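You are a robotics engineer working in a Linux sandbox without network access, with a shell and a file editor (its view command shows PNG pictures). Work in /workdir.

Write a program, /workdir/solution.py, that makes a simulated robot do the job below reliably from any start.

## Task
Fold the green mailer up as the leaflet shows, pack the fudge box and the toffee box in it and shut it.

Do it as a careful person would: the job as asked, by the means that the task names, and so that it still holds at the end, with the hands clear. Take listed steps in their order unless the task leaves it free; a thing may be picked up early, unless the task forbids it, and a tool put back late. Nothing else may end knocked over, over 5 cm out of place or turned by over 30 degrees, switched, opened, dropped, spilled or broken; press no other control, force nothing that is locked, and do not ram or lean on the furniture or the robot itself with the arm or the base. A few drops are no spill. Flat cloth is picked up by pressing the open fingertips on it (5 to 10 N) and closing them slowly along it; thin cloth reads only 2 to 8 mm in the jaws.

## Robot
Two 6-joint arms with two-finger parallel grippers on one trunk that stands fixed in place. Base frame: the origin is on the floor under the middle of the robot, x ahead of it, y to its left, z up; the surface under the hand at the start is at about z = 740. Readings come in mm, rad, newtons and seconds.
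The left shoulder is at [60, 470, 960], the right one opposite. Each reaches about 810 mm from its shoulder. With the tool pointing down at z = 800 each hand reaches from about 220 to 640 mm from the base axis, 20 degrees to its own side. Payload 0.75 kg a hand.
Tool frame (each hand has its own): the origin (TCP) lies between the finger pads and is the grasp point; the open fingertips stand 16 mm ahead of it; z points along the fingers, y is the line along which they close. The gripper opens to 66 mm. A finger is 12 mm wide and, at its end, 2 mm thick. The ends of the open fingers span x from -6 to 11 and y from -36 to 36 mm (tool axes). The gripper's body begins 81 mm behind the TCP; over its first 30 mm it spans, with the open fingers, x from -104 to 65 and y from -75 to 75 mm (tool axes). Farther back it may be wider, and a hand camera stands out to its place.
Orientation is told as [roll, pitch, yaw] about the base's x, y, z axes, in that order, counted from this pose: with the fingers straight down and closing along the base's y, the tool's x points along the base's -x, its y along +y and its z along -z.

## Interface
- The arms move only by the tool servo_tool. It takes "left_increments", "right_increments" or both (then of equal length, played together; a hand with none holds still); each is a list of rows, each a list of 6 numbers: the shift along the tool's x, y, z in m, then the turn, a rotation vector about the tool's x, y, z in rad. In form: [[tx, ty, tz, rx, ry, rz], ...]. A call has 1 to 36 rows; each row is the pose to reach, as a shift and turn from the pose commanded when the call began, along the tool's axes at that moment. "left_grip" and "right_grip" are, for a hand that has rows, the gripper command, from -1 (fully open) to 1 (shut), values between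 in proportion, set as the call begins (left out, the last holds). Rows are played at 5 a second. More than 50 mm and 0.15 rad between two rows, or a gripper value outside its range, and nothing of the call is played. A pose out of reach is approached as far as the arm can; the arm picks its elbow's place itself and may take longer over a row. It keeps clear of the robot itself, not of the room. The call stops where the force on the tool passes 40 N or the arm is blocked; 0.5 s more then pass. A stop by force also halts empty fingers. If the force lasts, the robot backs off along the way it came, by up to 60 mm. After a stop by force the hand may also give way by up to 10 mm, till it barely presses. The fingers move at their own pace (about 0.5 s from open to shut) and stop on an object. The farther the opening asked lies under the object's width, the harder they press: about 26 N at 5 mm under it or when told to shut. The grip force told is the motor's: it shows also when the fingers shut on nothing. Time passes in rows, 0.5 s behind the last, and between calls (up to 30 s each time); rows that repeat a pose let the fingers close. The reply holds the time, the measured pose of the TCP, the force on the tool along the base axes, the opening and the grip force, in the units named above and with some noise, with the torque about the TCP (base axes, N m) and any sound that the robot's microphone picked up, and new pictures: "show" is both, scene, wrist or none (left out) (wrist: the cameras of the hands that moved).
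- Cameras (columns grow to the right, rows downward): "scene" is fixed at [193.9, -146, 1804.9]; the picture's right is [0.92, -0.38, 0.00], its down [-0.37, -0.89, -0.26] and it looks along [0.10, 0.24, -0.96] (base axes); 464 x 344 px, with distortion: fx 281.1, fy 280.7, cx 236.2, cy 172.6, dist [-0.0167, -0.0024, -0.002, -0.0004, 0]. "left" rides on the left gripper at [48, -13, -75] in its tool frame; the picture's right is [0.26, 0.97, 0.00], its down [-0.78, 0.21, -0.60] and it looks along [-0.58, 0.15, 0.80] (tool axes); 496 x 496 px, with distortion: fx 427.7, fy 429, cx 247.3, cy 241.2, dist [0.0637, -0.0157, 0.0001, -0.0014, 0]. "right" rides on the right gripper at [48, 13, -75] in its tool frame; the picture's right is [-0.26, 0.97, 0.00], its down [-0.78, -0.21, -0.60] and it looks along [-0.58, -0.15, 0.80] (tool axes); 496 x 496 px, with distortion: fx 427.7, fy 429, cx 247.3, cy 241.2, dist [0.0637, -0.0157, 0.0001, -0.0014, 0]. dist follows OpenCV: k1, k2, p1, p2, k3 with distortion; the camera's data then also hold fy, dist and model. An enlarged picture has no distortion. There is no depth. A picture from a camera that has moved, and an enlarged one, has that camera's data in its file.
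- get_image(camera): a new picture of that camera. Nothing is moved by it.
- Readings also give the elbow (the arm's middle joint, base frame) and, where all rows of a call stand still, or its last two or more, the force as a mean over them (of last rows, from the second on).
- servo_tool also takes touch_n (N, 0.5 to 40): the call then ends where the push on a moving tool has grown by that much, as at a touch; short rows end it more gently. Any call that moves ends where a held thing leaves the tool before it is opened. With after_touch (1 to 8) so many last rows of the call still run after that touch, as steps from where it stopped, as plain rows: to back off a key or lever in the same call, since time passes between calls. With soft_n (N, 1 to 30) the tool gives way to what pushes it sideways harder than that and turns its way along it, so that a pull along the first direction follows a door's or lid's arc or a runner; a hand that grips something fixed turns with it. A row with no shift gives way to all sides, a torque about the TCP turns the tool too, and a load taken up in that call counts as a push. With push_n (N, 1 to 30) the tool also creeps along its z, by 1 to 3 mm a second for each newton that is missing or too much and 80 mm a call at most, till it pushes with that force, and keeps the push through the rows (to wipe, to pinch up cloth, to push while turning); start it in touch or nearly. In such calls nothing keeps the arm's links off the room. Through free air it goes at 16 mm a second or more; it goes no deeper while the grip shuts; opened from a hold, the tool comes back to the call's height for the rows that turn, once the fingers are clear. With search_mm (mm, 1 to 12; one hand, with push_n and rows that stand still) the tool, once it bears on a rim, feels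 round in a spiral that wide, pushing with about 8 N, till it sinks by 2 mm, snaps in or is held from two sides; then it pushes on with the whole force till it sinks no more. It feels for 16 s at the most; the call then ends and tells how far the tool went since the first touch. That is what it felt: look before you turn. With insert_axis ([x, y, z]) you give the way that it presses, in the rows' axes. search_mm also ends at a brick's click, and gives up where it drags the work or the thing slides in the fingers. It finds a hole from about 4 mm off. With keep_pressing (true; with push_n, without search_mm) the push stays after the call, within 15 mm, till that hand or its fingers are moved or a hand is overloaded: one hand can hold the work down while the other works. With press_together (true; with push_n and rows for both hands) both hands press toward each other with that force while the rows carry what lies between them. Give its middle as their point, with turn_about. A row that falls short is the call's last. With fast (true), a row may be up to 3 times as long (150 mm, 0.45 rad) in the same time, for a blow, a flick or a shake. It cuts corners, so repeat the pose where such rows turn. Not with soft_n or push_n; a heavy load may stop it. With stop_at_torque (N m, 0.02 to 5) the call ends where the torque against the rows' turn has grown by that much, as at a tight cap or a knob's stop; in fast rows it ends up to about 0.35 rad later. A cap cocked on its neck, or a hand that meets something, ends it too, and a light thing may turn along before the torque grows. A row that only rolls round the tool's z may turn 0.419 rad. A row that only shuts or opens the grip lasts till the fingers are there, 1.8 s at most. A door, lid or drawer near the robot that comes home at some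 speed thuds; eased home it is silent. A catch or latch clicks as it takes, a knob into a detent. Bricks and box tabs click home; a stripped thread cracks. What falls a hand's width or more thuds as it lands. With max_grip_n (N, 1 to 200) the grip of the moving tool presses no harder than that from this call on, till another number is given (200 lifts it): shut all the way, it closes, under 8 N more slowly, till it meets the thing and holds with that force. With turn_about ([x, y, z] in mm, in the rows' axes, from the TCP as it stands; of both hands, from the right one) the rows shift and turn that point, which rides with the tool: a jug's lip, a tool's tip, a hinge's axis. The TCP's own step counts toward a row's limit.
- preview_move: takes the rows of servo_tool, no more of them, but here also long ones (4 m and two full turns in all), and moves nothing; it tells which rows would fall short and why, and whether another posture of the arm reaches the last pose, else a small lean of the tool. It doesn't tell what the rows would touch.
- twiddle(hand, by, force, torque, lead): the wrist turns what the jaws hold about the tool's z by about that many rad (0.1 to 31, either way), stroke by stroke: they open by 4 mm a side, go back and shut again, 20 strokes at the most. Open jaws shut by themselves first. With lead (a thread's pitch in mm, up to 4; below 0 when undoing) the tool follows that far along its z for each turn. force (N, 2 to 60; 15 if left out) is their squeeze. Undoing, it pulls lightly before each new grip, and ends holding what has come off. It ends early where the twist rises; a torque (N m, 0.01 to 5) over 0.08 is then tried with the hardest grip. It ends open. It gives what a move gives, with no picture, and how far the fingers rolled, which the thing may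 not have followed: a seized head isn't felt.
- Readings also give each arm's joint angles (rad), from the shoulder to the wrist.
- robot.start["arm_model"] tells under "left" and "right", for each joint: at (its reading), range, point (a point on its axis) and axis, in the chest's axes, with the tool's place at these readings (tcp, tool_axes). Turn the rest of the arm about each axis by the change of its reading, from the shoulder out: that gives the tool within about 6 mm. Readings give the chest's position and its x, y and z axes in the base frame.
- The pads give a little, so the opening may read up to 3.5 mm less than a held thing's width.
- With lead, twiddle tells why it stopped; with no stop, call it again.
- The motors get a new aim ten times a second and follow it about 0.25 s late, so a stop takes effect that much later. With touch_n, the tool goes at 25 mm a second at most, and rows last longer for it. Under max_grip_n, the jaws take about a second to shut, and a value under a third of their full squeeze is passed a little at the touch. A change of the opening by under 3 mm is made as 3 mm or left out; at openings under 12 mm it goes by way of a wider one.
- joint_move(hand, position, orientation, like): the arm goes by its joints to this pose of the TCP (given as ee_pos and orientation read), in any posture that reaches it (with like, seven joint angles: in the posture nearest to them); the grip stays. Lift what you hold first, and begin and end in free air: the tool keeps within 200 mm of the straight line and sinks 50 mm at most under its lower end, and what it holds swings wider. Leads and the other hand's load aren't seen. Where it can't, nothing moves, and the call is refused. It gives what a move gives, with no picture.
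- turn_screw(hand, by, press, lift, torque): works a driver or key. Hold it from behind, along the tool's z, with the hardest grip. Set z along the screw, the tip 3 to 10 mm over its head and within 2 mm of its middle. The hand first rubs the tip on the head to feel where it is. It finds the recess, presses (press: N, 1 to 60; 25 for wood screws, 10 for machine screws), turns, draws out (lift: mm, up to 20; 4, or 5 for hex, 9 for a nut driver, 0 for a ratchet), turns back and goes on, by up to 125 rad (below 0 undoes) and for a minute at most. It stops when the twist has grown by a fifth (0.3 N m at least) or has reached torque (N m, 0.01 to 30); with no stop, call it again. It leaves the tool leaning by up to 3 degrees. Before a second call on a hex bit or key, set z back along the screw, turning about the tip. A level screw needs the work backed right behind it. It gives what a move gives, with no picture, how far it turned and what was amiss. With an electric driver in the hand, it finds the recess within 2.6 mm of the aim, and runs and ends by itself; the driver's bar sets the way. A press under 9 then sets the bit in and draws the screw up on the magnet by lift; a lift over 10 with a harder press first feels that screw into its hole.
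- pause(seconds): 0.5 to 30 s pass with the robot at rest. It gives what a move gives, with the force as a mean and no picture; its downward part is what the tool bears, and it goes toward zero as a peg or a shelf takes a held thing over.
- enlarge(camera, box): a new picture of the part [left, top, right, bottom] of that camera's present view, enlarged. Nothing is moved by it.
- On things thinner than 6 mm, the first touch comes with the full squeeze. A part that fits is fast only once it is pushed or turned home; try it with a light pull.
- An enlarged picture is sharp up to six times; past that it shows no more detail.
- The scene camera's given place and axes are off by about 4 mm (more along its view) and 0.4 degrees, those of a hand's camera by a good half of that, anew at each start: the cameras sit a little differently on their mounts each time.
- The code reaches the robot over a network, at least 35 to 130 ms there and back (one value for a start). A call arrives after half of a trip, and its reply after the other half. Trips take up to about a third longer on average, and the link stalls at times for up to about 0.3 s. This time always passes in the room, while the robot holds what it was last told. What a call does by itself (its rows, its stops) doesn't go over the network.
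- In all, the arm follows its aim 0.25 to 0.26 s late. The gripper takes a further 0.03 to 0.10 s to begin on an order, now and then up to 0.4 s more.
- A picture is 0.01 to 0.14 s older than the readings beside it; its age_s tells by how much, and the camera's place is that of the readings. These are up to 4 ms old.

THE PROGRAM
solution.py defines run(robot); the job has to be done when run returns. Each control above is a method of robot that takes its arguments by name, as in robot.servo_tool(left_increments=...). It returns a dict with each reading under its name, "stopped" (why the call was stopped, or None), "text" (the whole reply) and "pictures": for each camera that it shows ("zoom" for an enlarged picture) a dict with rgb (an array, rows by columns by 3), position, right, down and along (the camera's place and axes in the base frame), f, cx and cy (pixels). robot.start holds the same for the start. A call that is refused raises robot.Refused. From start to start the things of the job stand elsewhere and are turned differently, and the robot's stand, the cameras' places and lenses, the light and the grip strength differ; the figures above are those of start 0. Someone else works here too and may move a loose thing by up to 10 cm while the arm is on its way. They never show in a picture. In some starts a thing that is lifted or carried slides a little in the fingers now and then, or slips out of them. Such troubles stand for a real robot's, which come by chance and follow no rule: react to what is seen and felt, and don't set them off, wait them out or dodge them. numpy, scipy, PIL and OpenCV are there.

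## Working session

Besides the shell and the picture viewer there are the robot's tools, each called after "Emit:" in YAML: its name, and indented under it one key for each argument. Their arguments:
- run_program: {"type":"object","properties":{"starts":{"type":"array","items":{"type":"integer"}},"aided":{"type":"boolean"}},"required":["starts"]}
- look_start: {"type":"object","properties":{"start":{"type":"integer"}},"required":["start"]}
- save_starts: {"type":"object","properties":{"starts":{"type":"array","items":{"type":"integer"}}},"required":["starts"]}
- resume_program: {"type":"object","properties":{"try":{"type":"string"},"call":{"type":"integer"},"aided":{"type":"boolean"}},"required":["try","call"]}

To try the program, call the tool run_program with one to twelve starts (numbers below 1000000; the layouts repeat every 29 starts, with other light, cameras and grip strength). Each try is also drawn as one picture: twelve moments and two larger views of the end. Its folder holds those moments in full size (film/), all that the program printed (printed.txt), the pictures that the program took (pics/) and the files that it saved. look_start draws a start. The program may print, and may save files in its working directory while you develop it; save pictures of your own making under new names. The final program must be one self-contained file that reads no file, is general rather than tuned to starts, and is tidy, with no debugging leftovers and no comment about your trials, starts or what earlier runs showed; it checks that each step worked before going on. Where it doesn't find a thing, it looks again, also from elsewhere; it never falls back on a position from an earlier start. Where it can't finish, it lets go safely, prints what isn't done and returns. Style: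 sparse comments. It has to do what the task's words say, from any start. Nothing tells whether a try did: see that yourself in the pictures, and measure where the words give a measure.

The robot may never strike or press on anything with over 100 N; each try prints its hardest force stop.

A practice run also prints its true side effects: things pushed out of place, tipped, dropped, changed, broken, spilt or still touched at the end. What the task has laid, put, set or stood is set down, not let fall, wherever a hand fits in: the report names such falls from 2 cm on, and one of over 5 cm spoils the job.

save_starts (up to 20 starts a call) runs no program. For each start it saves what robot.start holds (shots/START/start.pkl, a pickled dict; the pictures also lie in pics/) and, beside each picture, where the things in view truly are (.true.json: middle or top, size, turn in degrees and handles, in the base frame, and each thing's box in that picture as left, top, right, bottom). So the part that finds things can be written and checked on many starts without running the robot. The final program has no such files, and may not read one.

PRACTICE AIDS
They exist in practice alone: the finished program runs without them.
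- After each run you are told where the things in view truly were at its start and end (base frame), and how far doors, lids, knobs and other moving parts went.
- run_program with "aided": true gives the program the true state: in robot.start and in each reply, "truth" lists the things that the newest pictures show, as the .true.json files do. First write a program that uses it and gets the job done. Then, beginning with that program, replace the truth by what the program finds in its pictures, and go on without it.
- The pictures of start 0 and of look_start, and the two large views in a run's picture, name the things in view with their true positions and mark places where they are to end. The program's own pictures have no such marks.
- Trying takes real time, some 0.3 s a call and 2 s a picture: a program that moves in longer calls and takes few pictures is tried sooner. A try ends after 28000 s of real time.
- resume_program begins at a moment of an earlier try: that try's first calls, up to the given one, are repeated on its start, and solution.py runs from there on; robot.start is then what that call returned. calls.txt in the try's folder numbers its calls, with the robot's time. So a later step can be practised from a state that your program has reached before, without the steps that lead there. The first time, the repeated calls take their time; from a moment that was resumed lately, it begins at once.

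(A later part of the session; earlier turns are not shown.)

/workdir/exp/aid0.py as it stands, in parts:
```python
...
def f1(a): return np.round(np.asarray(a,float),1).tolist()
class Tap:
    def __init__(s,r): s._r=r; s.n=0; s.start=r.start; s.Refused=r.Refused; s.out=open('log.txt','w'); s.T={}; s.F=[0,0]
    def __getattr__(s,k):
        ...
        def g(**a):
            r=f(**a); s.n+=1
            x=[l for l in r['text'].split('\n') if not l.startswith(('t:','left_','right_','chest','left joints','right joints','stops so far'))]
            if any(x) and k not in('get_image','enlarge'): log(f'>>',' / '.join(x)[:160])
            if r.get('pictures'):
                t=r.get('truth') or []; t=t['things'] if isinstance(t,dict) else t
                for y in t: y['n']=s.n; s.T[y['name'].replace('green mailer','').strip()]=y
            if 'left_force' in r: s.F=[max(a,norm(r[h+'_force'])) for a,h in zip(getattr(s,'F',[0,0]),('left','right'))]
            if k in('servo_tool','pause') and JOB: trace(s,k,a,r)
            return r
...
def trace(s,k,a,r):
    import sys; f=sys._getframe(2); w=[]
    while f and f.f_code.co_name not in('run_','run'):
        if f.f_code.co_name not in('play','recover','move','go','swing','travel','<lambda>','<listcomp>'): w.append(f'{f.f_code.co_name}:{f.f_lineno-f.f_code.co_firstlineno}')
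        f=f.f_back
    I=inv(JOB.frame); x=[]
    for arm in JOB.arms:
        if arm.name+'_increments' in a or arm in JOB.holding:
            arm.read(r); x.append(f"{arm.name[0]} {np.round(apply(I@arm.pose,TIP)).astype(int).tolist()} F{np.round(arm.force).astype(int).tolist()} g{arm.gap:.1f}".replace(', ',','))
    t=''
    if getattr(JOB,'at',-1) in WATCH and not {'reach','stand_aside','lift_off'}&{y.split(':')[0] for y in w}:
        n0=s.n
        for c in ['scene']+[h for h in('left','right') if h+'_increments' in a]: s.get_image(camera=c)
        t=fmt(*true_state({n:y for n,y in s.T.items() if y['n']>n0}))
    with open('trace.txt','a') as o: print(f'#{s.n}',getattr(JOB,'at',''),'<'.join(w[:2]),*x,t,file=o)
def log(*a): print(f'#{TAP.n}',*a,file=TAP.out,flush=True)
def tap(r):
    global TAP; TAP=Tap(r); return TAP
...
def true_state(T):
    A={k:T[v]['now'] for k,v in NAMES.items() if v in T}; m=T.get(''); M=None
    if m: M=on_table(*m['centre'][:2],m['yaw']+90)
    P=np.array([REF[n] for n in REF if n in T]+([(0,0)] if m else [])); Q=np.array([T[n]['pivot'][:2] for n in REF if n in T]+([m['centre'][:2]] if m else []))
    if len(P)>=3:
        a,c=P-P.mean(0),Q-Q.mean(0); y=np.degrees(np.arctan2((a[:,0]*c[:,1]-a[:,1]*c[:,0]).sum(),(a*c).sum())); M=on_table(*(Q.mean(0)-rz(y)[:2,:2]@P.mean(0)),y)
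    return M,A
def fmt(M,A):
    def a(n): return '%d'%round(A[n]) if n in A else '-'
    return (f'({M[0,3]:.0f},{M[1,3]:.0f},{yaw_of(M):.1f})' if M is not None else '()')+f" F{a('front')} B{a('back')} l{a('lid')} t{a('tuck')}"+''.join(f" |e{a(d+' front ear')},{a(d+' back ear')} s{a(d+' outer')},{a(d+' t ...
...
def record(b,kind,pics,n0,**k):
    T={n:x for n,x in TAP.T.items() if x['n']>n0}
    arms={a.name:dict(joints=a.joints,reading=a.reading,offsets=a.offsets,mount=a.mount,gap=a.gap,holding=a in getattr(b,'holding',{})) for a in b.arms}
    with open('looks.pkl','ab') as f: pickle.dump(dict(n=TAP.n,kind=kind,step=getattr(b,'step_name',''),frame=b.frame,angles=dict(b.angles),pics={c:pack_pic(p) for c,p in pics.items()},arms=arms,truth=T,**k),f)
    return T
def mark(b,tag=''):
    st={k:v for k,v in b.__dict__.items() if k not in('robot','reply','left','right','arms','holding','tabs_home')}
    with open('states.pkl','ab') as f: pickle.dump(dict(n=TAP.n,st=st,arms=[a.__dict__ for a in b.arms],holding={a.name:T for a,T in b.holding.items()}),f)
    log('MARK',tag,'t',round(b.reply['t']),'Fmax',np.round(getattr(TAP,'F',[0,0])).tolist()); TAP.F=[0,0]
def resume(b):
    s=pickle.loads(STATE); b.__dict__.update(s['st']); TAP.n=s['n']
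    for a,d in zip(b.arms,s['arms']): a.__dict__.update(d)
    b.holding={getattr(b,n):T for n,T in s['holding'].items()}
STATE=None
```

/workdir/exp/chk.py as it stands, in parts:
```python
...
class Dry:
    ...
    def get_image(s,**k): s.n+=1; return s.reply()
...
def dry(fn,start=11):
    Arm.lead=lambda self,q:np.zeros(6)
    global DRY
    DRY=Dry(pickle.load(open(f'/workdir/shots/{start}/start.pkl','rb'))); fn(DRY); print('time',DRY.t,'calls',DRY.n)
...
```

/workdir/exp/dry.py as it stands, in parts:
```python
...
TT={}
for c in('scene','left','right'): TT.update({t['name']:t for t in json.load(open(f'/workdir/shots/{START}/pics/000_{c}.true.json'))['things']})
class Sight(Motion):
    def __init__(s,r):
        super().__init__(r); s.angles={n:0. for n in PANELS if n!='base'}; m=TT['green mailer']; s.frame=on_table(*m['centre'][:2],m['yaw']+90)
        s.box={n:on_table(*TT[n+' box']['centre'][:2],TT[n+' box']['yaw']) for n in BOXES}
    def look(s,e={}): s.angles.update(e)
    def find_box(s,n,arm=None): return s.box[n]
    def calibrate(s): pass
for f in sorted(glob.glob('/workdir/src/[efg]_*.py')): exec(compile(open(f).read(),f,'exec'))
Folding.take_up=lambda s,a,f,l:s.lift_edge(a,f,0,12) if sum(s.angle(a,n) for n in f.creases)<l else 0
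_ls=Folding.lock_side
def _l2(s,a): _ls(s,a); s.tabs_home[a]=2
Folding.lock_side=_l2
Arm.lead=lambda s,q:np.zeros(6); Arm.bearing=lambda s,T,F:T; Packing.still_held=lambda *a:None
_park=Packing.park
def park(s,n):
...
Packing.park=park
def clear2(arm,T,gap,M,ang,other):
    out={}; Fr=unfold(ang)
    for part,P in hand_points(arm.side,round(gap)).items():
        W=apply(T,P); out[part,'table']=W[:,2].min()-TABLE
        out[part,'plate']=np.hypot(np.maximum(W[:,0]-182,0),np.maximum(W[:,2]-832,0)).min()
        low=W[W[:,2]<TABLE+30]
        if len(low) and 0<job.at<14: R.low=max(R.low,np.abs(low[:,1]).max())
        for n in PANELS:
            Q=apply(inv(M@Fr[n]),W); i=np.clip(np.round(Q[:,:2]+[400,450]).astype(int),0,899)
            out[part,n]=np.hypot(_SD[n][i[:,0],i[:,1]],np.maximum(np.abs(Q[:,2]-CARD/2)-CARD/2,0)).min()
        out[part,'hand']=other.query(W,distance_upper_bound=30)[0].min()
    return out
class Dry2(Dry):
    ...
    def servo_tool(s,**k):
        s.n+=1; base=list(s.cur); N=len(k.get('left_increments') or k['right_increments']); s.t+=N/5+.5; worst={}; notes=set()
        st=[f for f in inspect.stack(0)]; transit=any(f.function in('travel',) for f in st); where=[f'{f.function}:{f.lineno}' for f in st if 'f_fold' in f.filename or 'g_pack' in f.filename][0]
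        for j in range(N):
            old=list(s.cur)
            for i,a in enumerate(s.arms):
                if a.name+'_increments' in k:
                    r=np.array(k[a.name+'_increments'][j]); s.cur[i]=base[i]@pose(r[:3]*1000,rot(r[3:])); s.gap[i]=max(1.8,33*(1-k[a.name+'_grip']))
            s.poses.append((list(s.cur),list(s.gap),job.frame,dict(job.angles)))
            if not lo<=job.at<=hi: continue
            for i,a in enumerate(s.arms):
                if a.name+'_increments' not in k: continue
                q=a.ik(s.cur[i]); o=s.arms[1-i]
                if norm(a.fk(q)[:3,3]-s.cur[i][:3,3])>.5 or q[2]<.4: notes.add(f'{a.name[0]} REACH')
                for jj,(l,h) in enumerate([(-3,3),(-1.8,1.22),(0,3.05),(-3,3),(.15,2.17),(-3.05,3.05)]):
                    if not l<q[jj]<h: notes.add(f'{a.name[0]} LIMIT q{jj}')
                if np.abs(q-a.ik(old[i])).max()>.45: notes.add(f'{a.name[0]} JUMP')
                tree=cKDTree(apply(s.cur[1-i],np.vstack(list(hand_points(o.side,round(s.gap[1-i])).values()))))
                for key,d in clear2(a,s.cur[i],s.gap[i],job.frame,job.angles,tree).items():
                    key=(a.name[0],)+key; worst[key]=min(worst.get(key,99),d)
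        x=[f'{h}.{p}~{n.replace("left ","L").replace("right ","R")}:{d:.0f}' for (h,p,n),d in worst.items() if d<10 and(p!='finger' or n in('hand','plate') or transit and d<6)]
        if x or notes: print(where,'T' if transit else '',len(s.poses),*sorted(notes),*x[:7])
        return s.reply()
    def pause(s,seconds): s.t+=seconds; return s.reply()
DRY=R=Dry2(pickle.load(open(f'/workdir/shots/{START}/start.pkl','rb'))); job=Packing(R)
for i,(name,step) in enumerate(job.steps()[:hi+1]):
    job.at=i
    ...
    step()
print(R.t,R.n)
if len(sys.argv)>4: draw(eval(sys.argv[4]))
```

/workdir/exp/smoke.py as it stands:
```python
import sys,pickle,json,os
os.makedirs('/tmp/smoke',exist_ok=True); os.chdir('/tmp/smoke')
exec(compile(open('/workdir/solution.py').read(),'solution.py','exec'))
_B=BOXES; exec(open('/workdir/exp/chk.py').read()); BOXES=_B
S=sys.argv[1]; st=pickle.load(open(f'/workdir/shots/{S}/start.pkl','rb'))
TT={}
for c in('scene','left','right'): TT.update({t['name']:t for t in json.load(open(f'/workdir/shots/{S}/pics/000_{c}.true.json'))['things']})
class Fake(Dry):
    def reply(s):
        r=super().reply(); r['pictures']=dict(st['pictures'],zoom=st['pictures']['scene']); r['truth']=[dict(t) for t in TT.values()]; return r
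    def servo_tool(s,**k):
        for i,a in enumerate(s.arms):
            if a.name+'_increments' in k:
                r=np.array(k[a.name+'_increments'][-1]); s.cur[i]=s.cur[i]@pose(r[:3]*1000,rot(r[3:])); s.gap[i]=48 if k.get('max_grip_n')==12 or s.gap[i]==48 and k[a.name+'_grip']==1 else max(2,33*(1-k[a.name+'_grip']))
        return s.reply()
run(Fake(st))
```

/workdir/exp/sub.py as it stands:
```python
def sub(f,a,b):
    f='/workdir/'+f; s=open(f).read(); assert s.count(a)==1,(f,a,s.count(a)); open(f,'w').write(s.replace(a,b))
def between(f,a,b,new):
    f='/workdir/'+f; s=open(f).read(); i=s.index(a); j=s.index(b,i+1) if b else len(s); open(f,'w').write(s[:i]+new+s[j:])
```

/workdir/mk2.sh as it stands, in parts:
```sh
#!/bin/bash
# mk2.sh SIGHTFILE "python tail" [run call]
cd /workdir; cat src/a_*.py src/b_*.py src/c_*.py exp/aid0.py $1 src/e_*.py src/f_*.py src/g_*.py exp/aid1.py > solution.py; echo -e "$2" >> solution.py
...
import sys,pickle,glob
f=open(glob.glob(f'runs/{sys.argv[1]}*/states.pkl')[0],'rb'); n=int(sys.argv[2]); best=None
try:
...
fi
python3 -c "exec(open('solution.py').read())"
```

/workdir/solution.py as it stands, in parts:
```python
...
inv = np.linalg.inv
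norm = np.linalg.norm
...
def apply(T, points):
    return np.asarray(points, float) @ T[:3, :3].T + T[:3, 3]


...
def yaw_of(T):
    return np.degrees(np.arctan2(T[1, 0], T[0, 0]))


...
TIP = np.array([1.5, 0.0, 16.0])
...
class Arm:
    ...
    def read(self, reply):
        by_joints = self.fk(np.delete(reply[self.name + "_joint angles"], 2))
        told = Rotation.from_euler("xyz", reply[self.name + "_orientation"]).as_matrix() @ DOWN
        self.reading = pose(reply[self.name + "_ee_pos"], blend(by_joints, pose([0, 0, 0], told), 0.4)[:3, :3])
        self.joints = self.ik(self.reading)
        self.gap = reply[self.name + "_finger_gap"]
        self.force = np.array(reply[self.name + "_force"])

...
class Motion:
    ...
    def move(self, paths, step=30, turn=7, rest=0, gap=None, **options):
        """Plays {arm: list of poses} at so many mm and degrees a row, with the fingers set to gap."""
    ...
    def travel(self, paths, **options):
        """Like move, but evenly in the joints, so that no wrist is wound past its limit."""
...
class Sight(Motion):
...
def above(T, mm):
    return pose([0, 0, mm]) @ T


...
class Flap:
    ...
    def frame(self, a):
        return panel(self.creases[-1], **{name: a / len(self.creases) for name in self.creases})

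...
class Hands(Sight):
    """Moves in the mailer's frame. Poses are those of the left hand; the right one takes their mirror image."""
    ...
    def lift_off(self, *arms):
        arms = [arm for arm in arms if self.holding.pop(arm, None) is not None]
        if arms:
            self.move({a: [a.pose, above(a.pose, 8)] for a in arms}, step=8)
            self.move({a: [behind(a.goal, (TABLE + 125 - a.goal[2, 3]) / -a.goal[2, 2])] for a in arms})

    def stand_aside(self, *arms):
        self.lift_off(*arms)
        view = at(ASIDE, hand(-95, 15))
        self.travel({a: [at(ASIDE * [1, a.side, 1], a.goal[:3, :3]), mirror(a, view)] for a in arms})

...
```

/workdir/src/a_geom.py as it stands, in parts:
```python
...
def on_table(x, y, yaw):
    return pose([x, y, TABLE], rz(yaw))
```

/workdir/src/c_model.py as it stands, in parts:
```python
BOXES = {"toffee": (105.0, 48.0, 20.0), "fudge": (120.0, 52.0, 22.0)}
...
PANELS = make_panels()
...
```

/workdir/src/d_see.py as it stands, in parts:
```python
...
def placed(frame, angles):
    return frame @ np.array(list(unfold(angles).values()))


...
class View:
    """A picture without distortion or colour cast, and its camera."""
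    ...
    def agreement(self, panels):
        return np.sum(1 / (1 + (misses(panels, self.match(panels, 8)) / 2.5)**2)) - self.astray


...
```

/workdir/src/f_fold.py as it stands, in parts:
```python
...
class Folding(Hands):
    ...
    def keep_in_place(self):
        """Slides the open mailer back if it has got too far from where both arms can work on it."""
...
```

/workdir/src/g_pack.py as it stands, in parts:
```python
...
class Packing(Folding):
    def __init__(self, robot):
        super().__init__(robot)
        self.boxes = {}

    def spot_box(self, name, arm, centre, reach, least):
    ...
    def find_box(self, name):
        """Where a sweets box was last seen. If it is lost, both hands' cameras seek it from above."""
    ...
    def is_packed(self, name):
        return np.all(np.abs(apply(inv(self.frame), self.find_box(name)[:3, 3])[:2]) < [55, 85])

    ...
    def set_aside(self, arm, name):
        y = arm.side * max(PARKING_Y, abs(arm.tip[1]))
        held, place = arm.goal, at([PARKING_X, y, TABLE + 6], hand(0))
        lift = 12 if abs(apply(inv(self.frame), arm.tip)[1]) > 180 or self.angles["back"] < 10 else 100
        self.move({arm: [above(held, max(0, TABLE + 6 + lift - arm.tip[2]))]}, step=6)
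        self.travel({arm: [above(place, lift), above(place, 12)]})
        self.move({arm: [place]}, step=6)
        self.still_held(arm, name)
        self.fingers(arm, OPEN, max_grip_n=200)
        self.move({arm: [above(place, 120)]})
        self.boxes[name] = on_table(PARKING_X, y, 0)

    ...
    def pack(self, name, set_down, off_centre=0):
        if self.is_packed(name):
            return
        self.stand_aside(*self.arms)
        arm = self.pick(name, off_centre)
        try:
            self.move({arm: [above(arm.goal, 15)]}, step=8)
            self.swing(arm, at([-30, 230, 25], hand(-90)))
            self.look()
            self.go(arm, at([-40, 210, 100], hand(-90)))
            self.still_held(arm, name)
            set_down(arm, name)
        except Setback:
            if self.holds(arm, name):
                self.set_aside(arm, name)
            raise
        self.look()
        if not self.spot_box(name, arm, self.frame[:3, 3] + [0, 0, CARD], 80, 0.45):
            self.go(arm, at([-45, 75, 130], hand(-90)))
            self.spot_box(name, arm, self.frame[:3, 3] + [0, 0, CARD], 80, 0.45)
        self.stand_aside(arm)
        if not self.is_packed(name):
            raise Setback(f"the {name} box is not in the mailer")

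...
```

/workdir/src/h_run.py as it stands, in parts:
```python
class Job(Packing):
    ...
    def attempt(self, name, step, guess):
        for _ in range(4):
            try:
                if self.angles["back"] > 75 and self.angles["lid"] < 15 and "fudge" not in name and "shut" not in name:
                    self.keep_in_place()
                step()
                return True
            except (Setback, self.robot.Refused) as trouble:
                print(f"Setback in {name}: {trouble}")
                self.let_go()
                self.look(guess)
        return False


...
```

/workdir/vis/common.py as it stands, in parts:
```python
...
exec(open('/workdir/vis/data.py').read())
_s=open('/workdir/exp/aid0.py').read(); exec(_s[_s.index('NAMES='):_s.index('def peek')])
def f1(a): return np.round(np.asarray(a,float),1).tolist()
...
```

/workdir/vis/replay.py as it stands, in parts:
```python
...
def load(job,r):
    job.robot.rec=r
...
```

```bash
cd /workdir; python3 - <<'E'
exec(open('/workdir/exp/sub.py').read())
sub('src/h_run.py','''                if self.angles["back"] > 75 and self.angles["lid"] < 15 and "fudge" not in name and "shut" not in name:
                    self.keep_in_place()
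''','''                if self.angles["back"] > 75 and self.empty:
                    self.keep_in_place()
''')
sub('src/g_pack.py','''        self.boxes = {}
''','''        self.boxes, self.empty = {}, True
''')
sub('src/g_pack.py','''        if self.is_packed(name):
            return
        self.stand_aside(*self.arms)
''','''        self.empty = False
        self.stand_aside(*self.arms)
        if self.is_packed(name):
            return
        self.stand_aside(*self.arms)
''')
sub('src/g_pack.py','''        self.stand_aside(*self.arms)
        if self.is_packed(name):
            return
        self.stand_aside(*self.arms)
''','''        self.lift_off(*self.arms)
        if self.is_packed(name):
            return
        self.stand_aside(*self.arms)
''')
sub('src/g_pack.py','''        self.travel({arm: [above(place, lift), above(place, 12)]})
''','''        self.move({arm: [above(place, lift), above(place, 12)]}, step=20)
''')
sub('exp/aid0.py','''            if r.get('pictures'):
''','''            if r.get('pictures'):
                s.pics.update(r['pictures'])
''')
sub('exp/aid0.py','s.T={}; s.F=[0,0]','s.T={}; s.F=[0,0]; s.pics={}')
sub('exp/aid0.py','''if k not in('robot','reply','left','right','arms','holding','tabs_home')}''','''if k not in('robot','reply','left','right','arms','holding','tabs_home','scene')}''')
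sub('exp/aid0.py','''holding={a.name:T for a,T in b.holding.items()}),f)''','''holding={a.name:T for a,T in b.holding.items()},tabs=list(b.tabs_home.values()),scene={k:v for k,v in b.scene.__dict__.items() if k in('focal','centre','size','place')}),f)''')
sub('exp/aid0.py','''    b.holding={getattr(b,n):T''','''    b.scene=View.__new__(View); b.scene.__dict__.update(s['scene']); b.tabs_home=dict(zip(b.arms,s['tabs']))
    b.holding={getattr(b,n):T''')
sub('exp/aid0.py','''mount=a.mount,gap''','''mount=a.mount,gains=a.gains,gap''')
sub('exp/aid0.py',"not in('run_','run'):","not in('run_','run','attempt'):")
E
cat > exp/aid2.py <<'E'

_look,_spot,_adjust,_letgo,_print=Sight.look,Packing.spot_box,Sight.adjust,Hands.let_go,print
def short(n): return n.replace('left ','L').replace('right ','R')
def look_(self,expected={}):
    n0=TAP.n; prior=(self.frame,dict(self.angles)); TAP.pics={}; v=_look(self,expected)
    M,A=true_state(record(self,'look',TAP.pics,n0,expected=dict(expected),prior=prior,mount=self.scene_mount,gains=self.scene_gains,calibrated=self.calibrated))
    q=v.agreement(inv(v.place)@placed(self.frame,self.angles))/(len(v.edges)+1)
    if M is None: log('  ~',fmt(self.frame,self.angles),'q%.1f'%q); return v
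    self.true=M; E=inv(getattr(self,'G',np.eye(4))@M)@self.frame; told=self.__dict__.setdefault('told',{})
    bad={n:self.angles[n]-A[n] for n in A if abs(self.angles[n]-A[n])>(3 if n in('back','lid','front') else 7) and abs(told.get(n,99)-self.angles[n]+A[n])>3}; told.update(bad)
    log('  ',fmt(M,A),*(['E',f1([*E[:2,3],yaw_of(E)])] if norm(E[:2,3])>2 or abs(yaw_of(E))>.8 else []),*[f'!{short(n)}={self.angles[n]:.0f}' for n in bad],*(['q%.1f'%q] if q<.35 else []))
    return v
def spot_(self,name,arm,centre,reach,least):
    n0=TAP.n; TAP.pics={}; global find_label; f=find_label; got=[]
    def g(*a): got.append(f(*a)); return got[-1]
    find_label=g
    try: ok=_spot(self,name,arm,centre,reach,least)
    finally: find_label=f
    x=record(self,'box',TAP.pics,n0,box=name,centre=centre,reach=reach).get(name+' box'); s,T=got[0]
    log('  ',name,arm.name[0],reach,'%.2f'%s,f1(T[:2,3]),round(yaw_of(T)),*(['true',x['centre'],x['yaw'],x.get('tilt'),f1(apply(inv(self.true),x['centre'])[:2])] if x else []))
    return ok
def adjust_(self,*a):
    _adjust(self,*a)
    if hasattr(self,'true'): self.G=self.frame@inv(self.true)
    log('cal',*[f1(np.degrees(a.offsets)) for a in self.arms],f1(self.frame[:2,3]-getattr(self,'true',self.frame)[:2,3]))
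def letgo_(self):
    log('AT',[(f1(apply(inv(self.frame)@a.pose,TIP)),np.round(a.force).tolist(),a.gap) for a in self.arms])
    for c in('scene','left','right'): TAP.get_image(camera=c)
    log('  ',fmt(*true_state({n:y for n,y in TAP.T.items() if y['n']>TAP.n-3}))); _letgo(self)
def print(*a,**k):
    if k: _print(*a,**k)
    else: log('SETBACK',*a)
Sight.look,Packing.spot_box,Sight.adjust,Hands.let_go=look_,spot_,adjust_,letgo_
def run(robot):
    try: run_(robot)
    except Exception:
        import traceback; log('CRASH',traceback.format_exc()); _print('crash')
def run_(robot):
    global JOB
    JOB=job=Job(tap(robot)); job.at=0
    if STATE: resume(job)
    steps=job.steps()
    for i in range(job.at,min(len(steps),LAST+1)):
        job.at=i; job.step_name=steps[i][0]; mark(job,f'{i} {steps[i][0]}')
        if not job.attempt(*steps[i]): _print('gave up at',steps[i][0]); return
    job.at=i+1; mark(job,'end'); _print('done')
LAST=99
E
cat > mk3.sh <<'E'
#!/bin/bash
# mk3.sh "python tail" [run call]   (dev build with logging); mk3.sh final = the real program
cd /workdir
if [ "$1" = final ]; then cat src/[a-h]_*.py > solution.py; python3 -c "exec(open('solution.py').read())"; exit; fi
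cat src/[a-h]_*.py exp/aid0.py exp/aid2.py > solution.py; echo -e "$1" >> solution.py
if [ -n "$2" ]; then python3 - $2 $3 >> solution.py <<'P'
import sys,pickle,glob
f=open(glob.glob(f'runs/{sys.argv[1]}*/states.pkl')[0],'rb'); n=int(sys.argv[2]); best=None
try:
    while 1:
        s=pickle.load(f)
        if s['n']==n: best=s
except EOFError: pass
assert best
print('STATE=',repr(pickle.dumps(best)))
P
fi
python3 -c "exec(open('solution.py').read())"
E
chmod +x mk3.sh; ./mk3.sh "LAST=2"; grep -n "^def \|^class \|^[A-Z_]* *=" exp/aid0.py | cut -c1-60; python3 -m pyflakes solution.py 2>&1 | head; sed -n 1,200p exp/chk.py | head -60
```

```text
3:def f1(a): return np.round(np.asarray(a,float),1).tolist()
4:class Tap:
20:JOB=None; WATCH=()
21:def trace(s,k,a,r):
36:def log(*a): print(f'#{TAP.n}',*a,file=TAP.out,flush=True
37:def tap(r):
39:NAMES={'front':'front wall','back':'back wall','lid':'lid
40:REF={'front wall':(-66.5,0),'back wall':(66.5,0)}
44:def true_state(T):
51:def fmt(M,A):
54:def peek(tag,arm,*names,pt=None):
58:def begin(robot):
63:def pack_pic(p): return dict({k:v for k,v in p.items() if
64:def record(b,kind,pics,n0,**k):
69:def mark(b,tag=''):
73:def resume(b):
78:STATE=None
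python3.13: No module named pyflakes
BOXES=[(on_table(380,480,0),np.array([60,26,22])),(on_table(325,-384,-127),np.array([52.5,24,20]))]
def _box(x,y,z,d=9):
    g=[np.linspace(a,b,max(2,int(abs(b-a)/d)+2)) for a,b in (x,y,z)]
    P=np.stack(np.meshgrid(*g,indexing='ij'),-1); m=np.zeros(P.shape[:3],bool)
    m[[0,-1]]=m[:,[0,-1]]=m[:,:,[0,-1]]=True
    return P[m]
_BODY={'rail':_box((-22,22),(-76,76),(-110,-78)),'big':_box((-115,-60),(-26,26),(-145,-90)),'body':_box((-60,36),(-35,35),(-200,-110),14)}
def hand_points(side,gap):
    F=[]
    for z in np.r_[16:-20:-2.5,-20:-79:-5]:
        t=min(1,(16-z)/68)
        for s in (1,-1):
            for x in np.linspace(-4-24*t,7+21*t,3+int(5*t)):
                for y in (0,.5,1): F.append([x,s*(gap/2+y*(2+25*t)),z])
    return dict(_BODY,finger=np.array(F),cam=_box((36,60),(-13*side-18,-13*side+18),(-87,-63),6))
def _sdf(o):
    m=np.zeros((900,900),np.uint8); cv2.fillPoly(m,[np.round((np.array(o)+[400,450])[:,::-1]*16).astype(np.int32)],1,shift=4)
    return cv2.distanceTransform(1-m,cv2.DIST_L2,5)
_SD={n:_sdf(p[3]) for n,p in PANELS.items()}
def clear(arm,T,gap,M,ang,other=None):
    out={}; Fr=unfold(ang)
    for part,P in hand_points(arm.side,gap).items():
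        W=apply(T,P); out[part,'table']=W[:,2].min()-TABLE
        out[part,'plate']=np.hypot(np.maximum(W[:,0]-182,0),np.maximum(W[:,2]-832,0)).min()
        for k,(B,h) in enumerate(BOXES): out[part,'box%d'%k]=norm(np.maximum(np.abs(apply(inv(B),W))-h,0),axis=1).min()
        for n in PANELS:
            Q=apply(inv(M@Fr[n]),W); i=np.clip(np.round(Q[:,:2]+[400,450]).astype(int),0,899)
            out[part,n]=np.hypot(_SD[n][i[:,0],i[:,1]],np.maximum(np.abs(Q[:,2]-CARD/2)-CARD/2,0)).min()
        if other is not None: out[part,'hand']=other.query(W)[0].min()
    return out
class Dry:
    class Refused(Exception): pass
    def __init__(s,start):
        s.start=dict(start); s.arms=[Arm(h,start) for h in ('left','right')]; s.t=0; s.M=on_table(290,0,0); s.ang={}; s.gap=[66,66]; s.n=0; s.near=12; s.follow=None
        s.cur=[a.reading for a in s.arms]; s.poses=[]
    def reply(s):
        r=dict(stopped=None,text='',t=round(s.t,1),pictures={},truth=[])
        for a,T,g in zip(s.arms,s.cur,s.gap):
            r[a.name+'_ee_pos']=T[:3,3]; r[a.name+'_orientation']=Rotation.from_matrix(T[:3,:3]@DOWN.T).as_euler('xyz')
            r[a.name+'_joint angles']=np.insert(a.ik(T),2,0); r[a.name+'_finger_gap']=g; r[a.name+'_force']=[0,0,0]; r[a.name+'_gripper_force']=0
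        return r
    def get_image(s,**k): s.n+=1; return s.reply()
    pause=enlarge=get_image
    def servo_tool(s,**k):
        from scipy.spatial import cKDTree
        s.n+=1; base=list(s.cur); N=len(k.get('left_increments') or k['right_increments']); s.t+=N/5+.5; worst={}; notes=set()
        for j in range(N):
            old=list(s.cur)
            for i,a in enumerate(s.arms):
                if a.name+'_increments' in k:
                    r=np.array(k[a.name+'_increments'][j]); s.cur[i]=base[i]@pose(r[:3]*1000,rot(r[3:])); s.gap[i]=33*(1-k[a.name+'_grip'])
            ang=dict(s.ang)
            if s.follow: ang.update(s.follow(s.cur))
            s.poses.append((list(s.cur),list(s.gap),s.M,ang))
            for i,a in enumerate(s.arms):
                if a.name+'_increments' not in k and not s.follow: continue
                q=a.ik(s.cur[i]); o=s.arms[1-i]
                if norm(a.fk(q)[:3,3]-s.cur[i][:3,3])>.5 or q[2]<.3: notes.add(f'{a.name[0]} REACH')
                for jj,(lo,hi) in enumerate([(-3,3),(-1.8,1.2),(0,3.05),(-3,3),(.15,2.17),(-3,3)]):
                    if not lo<q[jj]<hi: notes.add(f'{a.name[0]} LIMIT q{jj}')
```

```bash
cd /workdir; export OMP_NUM_THREADS=1 OPENBLAS_NUM_THREADS=1; python3 - <<'E'
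exec(open('/workdir/exp/sub.py').read())
D='exp/dry.py'
between(D,'class Sight(Motion):','Folding.take_up','''class Sight(Motion):
    def __init__(s,r):
        super().__init__(r); s.holding={}; s.angles={n:0. for n in PANELS if n!='base'}; m=TT['green mailer']; s.frame=on_table(*m['centre'][:2],m['yaw']+90)
        s.box={n:on_table(*TT[n+' box']['centre'][:2],TT[n+' box']['yaw']) for n in BOXES}
    def look(s,e={}): s.angles.update(e)
for f in sorted(glob.glob('/workdir/src/[efgh]_*.py')): exec(compile(open(f).read(),f,'exec'))
def _spot(s,n,arm,centre,reach,least):
    if reach==80: s.box[n]=s.frame
    if reach==220 and ALL: return False
    s.boxes[n]=s.box[n]; return True
ALL=False; Packing.spot_box=_spot; Hands.calibrate=lambda s:None
''')
between(D,'_park=Packing.park','def clear2','''_park=Packing.set_aside
def park(s,a,n): _park(s,a,n); s.box[n]=s.boxes[n]
Packing.set_aside=park
''')
sub(D,'0<job.at<14','2<job.at<16')
sub(D,'job=Packing(R)','job=Job(R)')
sub(D,'for i,(name,step) in','for i,(name,step,_) in')
sub(D,"if 'f_fold' in f.filename or 'g_pack' in f.filename][0]","if f.filename[-9:] in('f_fold.py','g_pack.py') or 'h_run' in f.filename][0]")
sub(D,"print(R.t,R.n)","""print(R.t,R.n)
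if hi==17:
    ALL=True; job.boxes={}
    with suppress(Setback): job.find_box('fudge')""")
E
python3 exp/dry.py 0 0 2 2>&1 | cut -c1-150; python3 exp/dry.py 15 16 17 2>&1 | cut -c1-170
```

```text
== 0 finding the mailer 0 0
== 1 clearing the table 0 0
find_box:24 T 21 r REACH
== 2 laying out the blank 20 0
64.1 39
== 16 packing the toffee box 733 0
== 17 packing the fudge box 774 0
802.8999999999997 317
```

```bash
cd /workdir; export OMP_NUM_THREADS=1 OPENBLAS_NUM_THREADS=1; ./mk3.sh "LAST=2"; timeout 500 python3 exp/smoke.py 0; cut -c1-200 /tmp/smoke/log.txt | head -20
```

```text
gave up at finding the mailer
#0 MARK 0 finding the mailer t 0 Fmax [0, 0]
#2    (302,195,5.8) F- B- l- t- |e0,0 s0,0,0 w0 |e0,0 s0,0,0 w0 E [3.1, 9.0, -0.2] q0.3
#21    (302,195,5.8) F- B- l- t- |e0,0 s0,0,0 w0 |e0,0 s0,0,0 w0 E [3.1, 9.0, -0.2] q0.3
#21 SETBACK Setback in finding the mailer: the hands' cameras do not agree on the blank
#21 AT [([159.4, -41.5, 110.7], [0, 0, 0], 66.0), ([133.6, -298.3, 111.0], [0, 0, 0], 66.0)]
#24    (302,195,5.8) F- B- l- t- |e0,0 s0,0,0 w0 |e0,0 s0,0,0 w0
#36    (302,195,5.8) F- B- l- t- |e0,0 s0,0,0 w0 |e0,0 s0,0,0 w0 E [3.1, 9.0, -0.2] q0.3
#38    (302,195,5.8) F- B- l- t- |e0,0 s0,0,0 w0 |e0,0 s0,0,0 w0 E [3.1, 9.0, -0.2] q0.3
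#57    (302,195,5.8) F- B- l- t- |e0,0 s0,0,0 w0 |e0,0 s0,0,0 w0 E [3.1, 9.0, -0.2] q0.3
#57 SETBACK Setback in finding the mailer: the hands' cameras do not agree on the blank
#57 AT [([159.4, -41.5, 110.7], [0, 0, 0], 66.0), ([133.6, -298.3, 111.0], [0, 0, 0], 66.0)]
#60    (302,195,5.8) F- B- l- t- |e0,0 s0,0,0 w0 |e0,0 s0,0,0 w0
#72    (302,195,5.8) F- B- l- t- |e0,0 s0,0,0 w0 |e0,0 s0,0,0 w0 E [3.1, 9.0, -0.2] q0.3
#74    (302,195,5.8) F- B- l- t- |e0,0 s0,0,0 w0 |e0,0 s0,0,0 w0 E [3.1, 9.0, -0.2] q0.3
#93    (302,195,5.8) F- B- l- t- |e0,0 s0,0,0 w0 |e0,0 s0,0,0 w0 E [3.1, 9.0, -0.2] q0.3
#93 SETBACK Setback in finding the mailer: the hands' cameras do not agree on the blank
#93 AT [([159.4, -41.5, 110.7], [0, 0, 0], 66.0), ([133.6, -298.3, 111.0], [0, 0, 0], 66.0)]
#96    (302,195,5.8) F- B- l- t- |e0,0 s0,0,0 w0 |e0,0 s0,0,0 w0
#108    (302,195,5.8) F- B- l- t- |e0,0 s0,0,0 w0 |e0,0 s0,0,0 w0 E [3.1, 9.0, -0.2] q0.3
#110    (302,195,5.8) F- B- l- t- |e0,0 s0,0,0 w0 |e0,0 s0,0,0 w0 E [3.1, 9.0, -0.2] q0.3
```

```bash
cd /workdir; ./mk3.sh "LAST=99"
```

```text
(no output)
```

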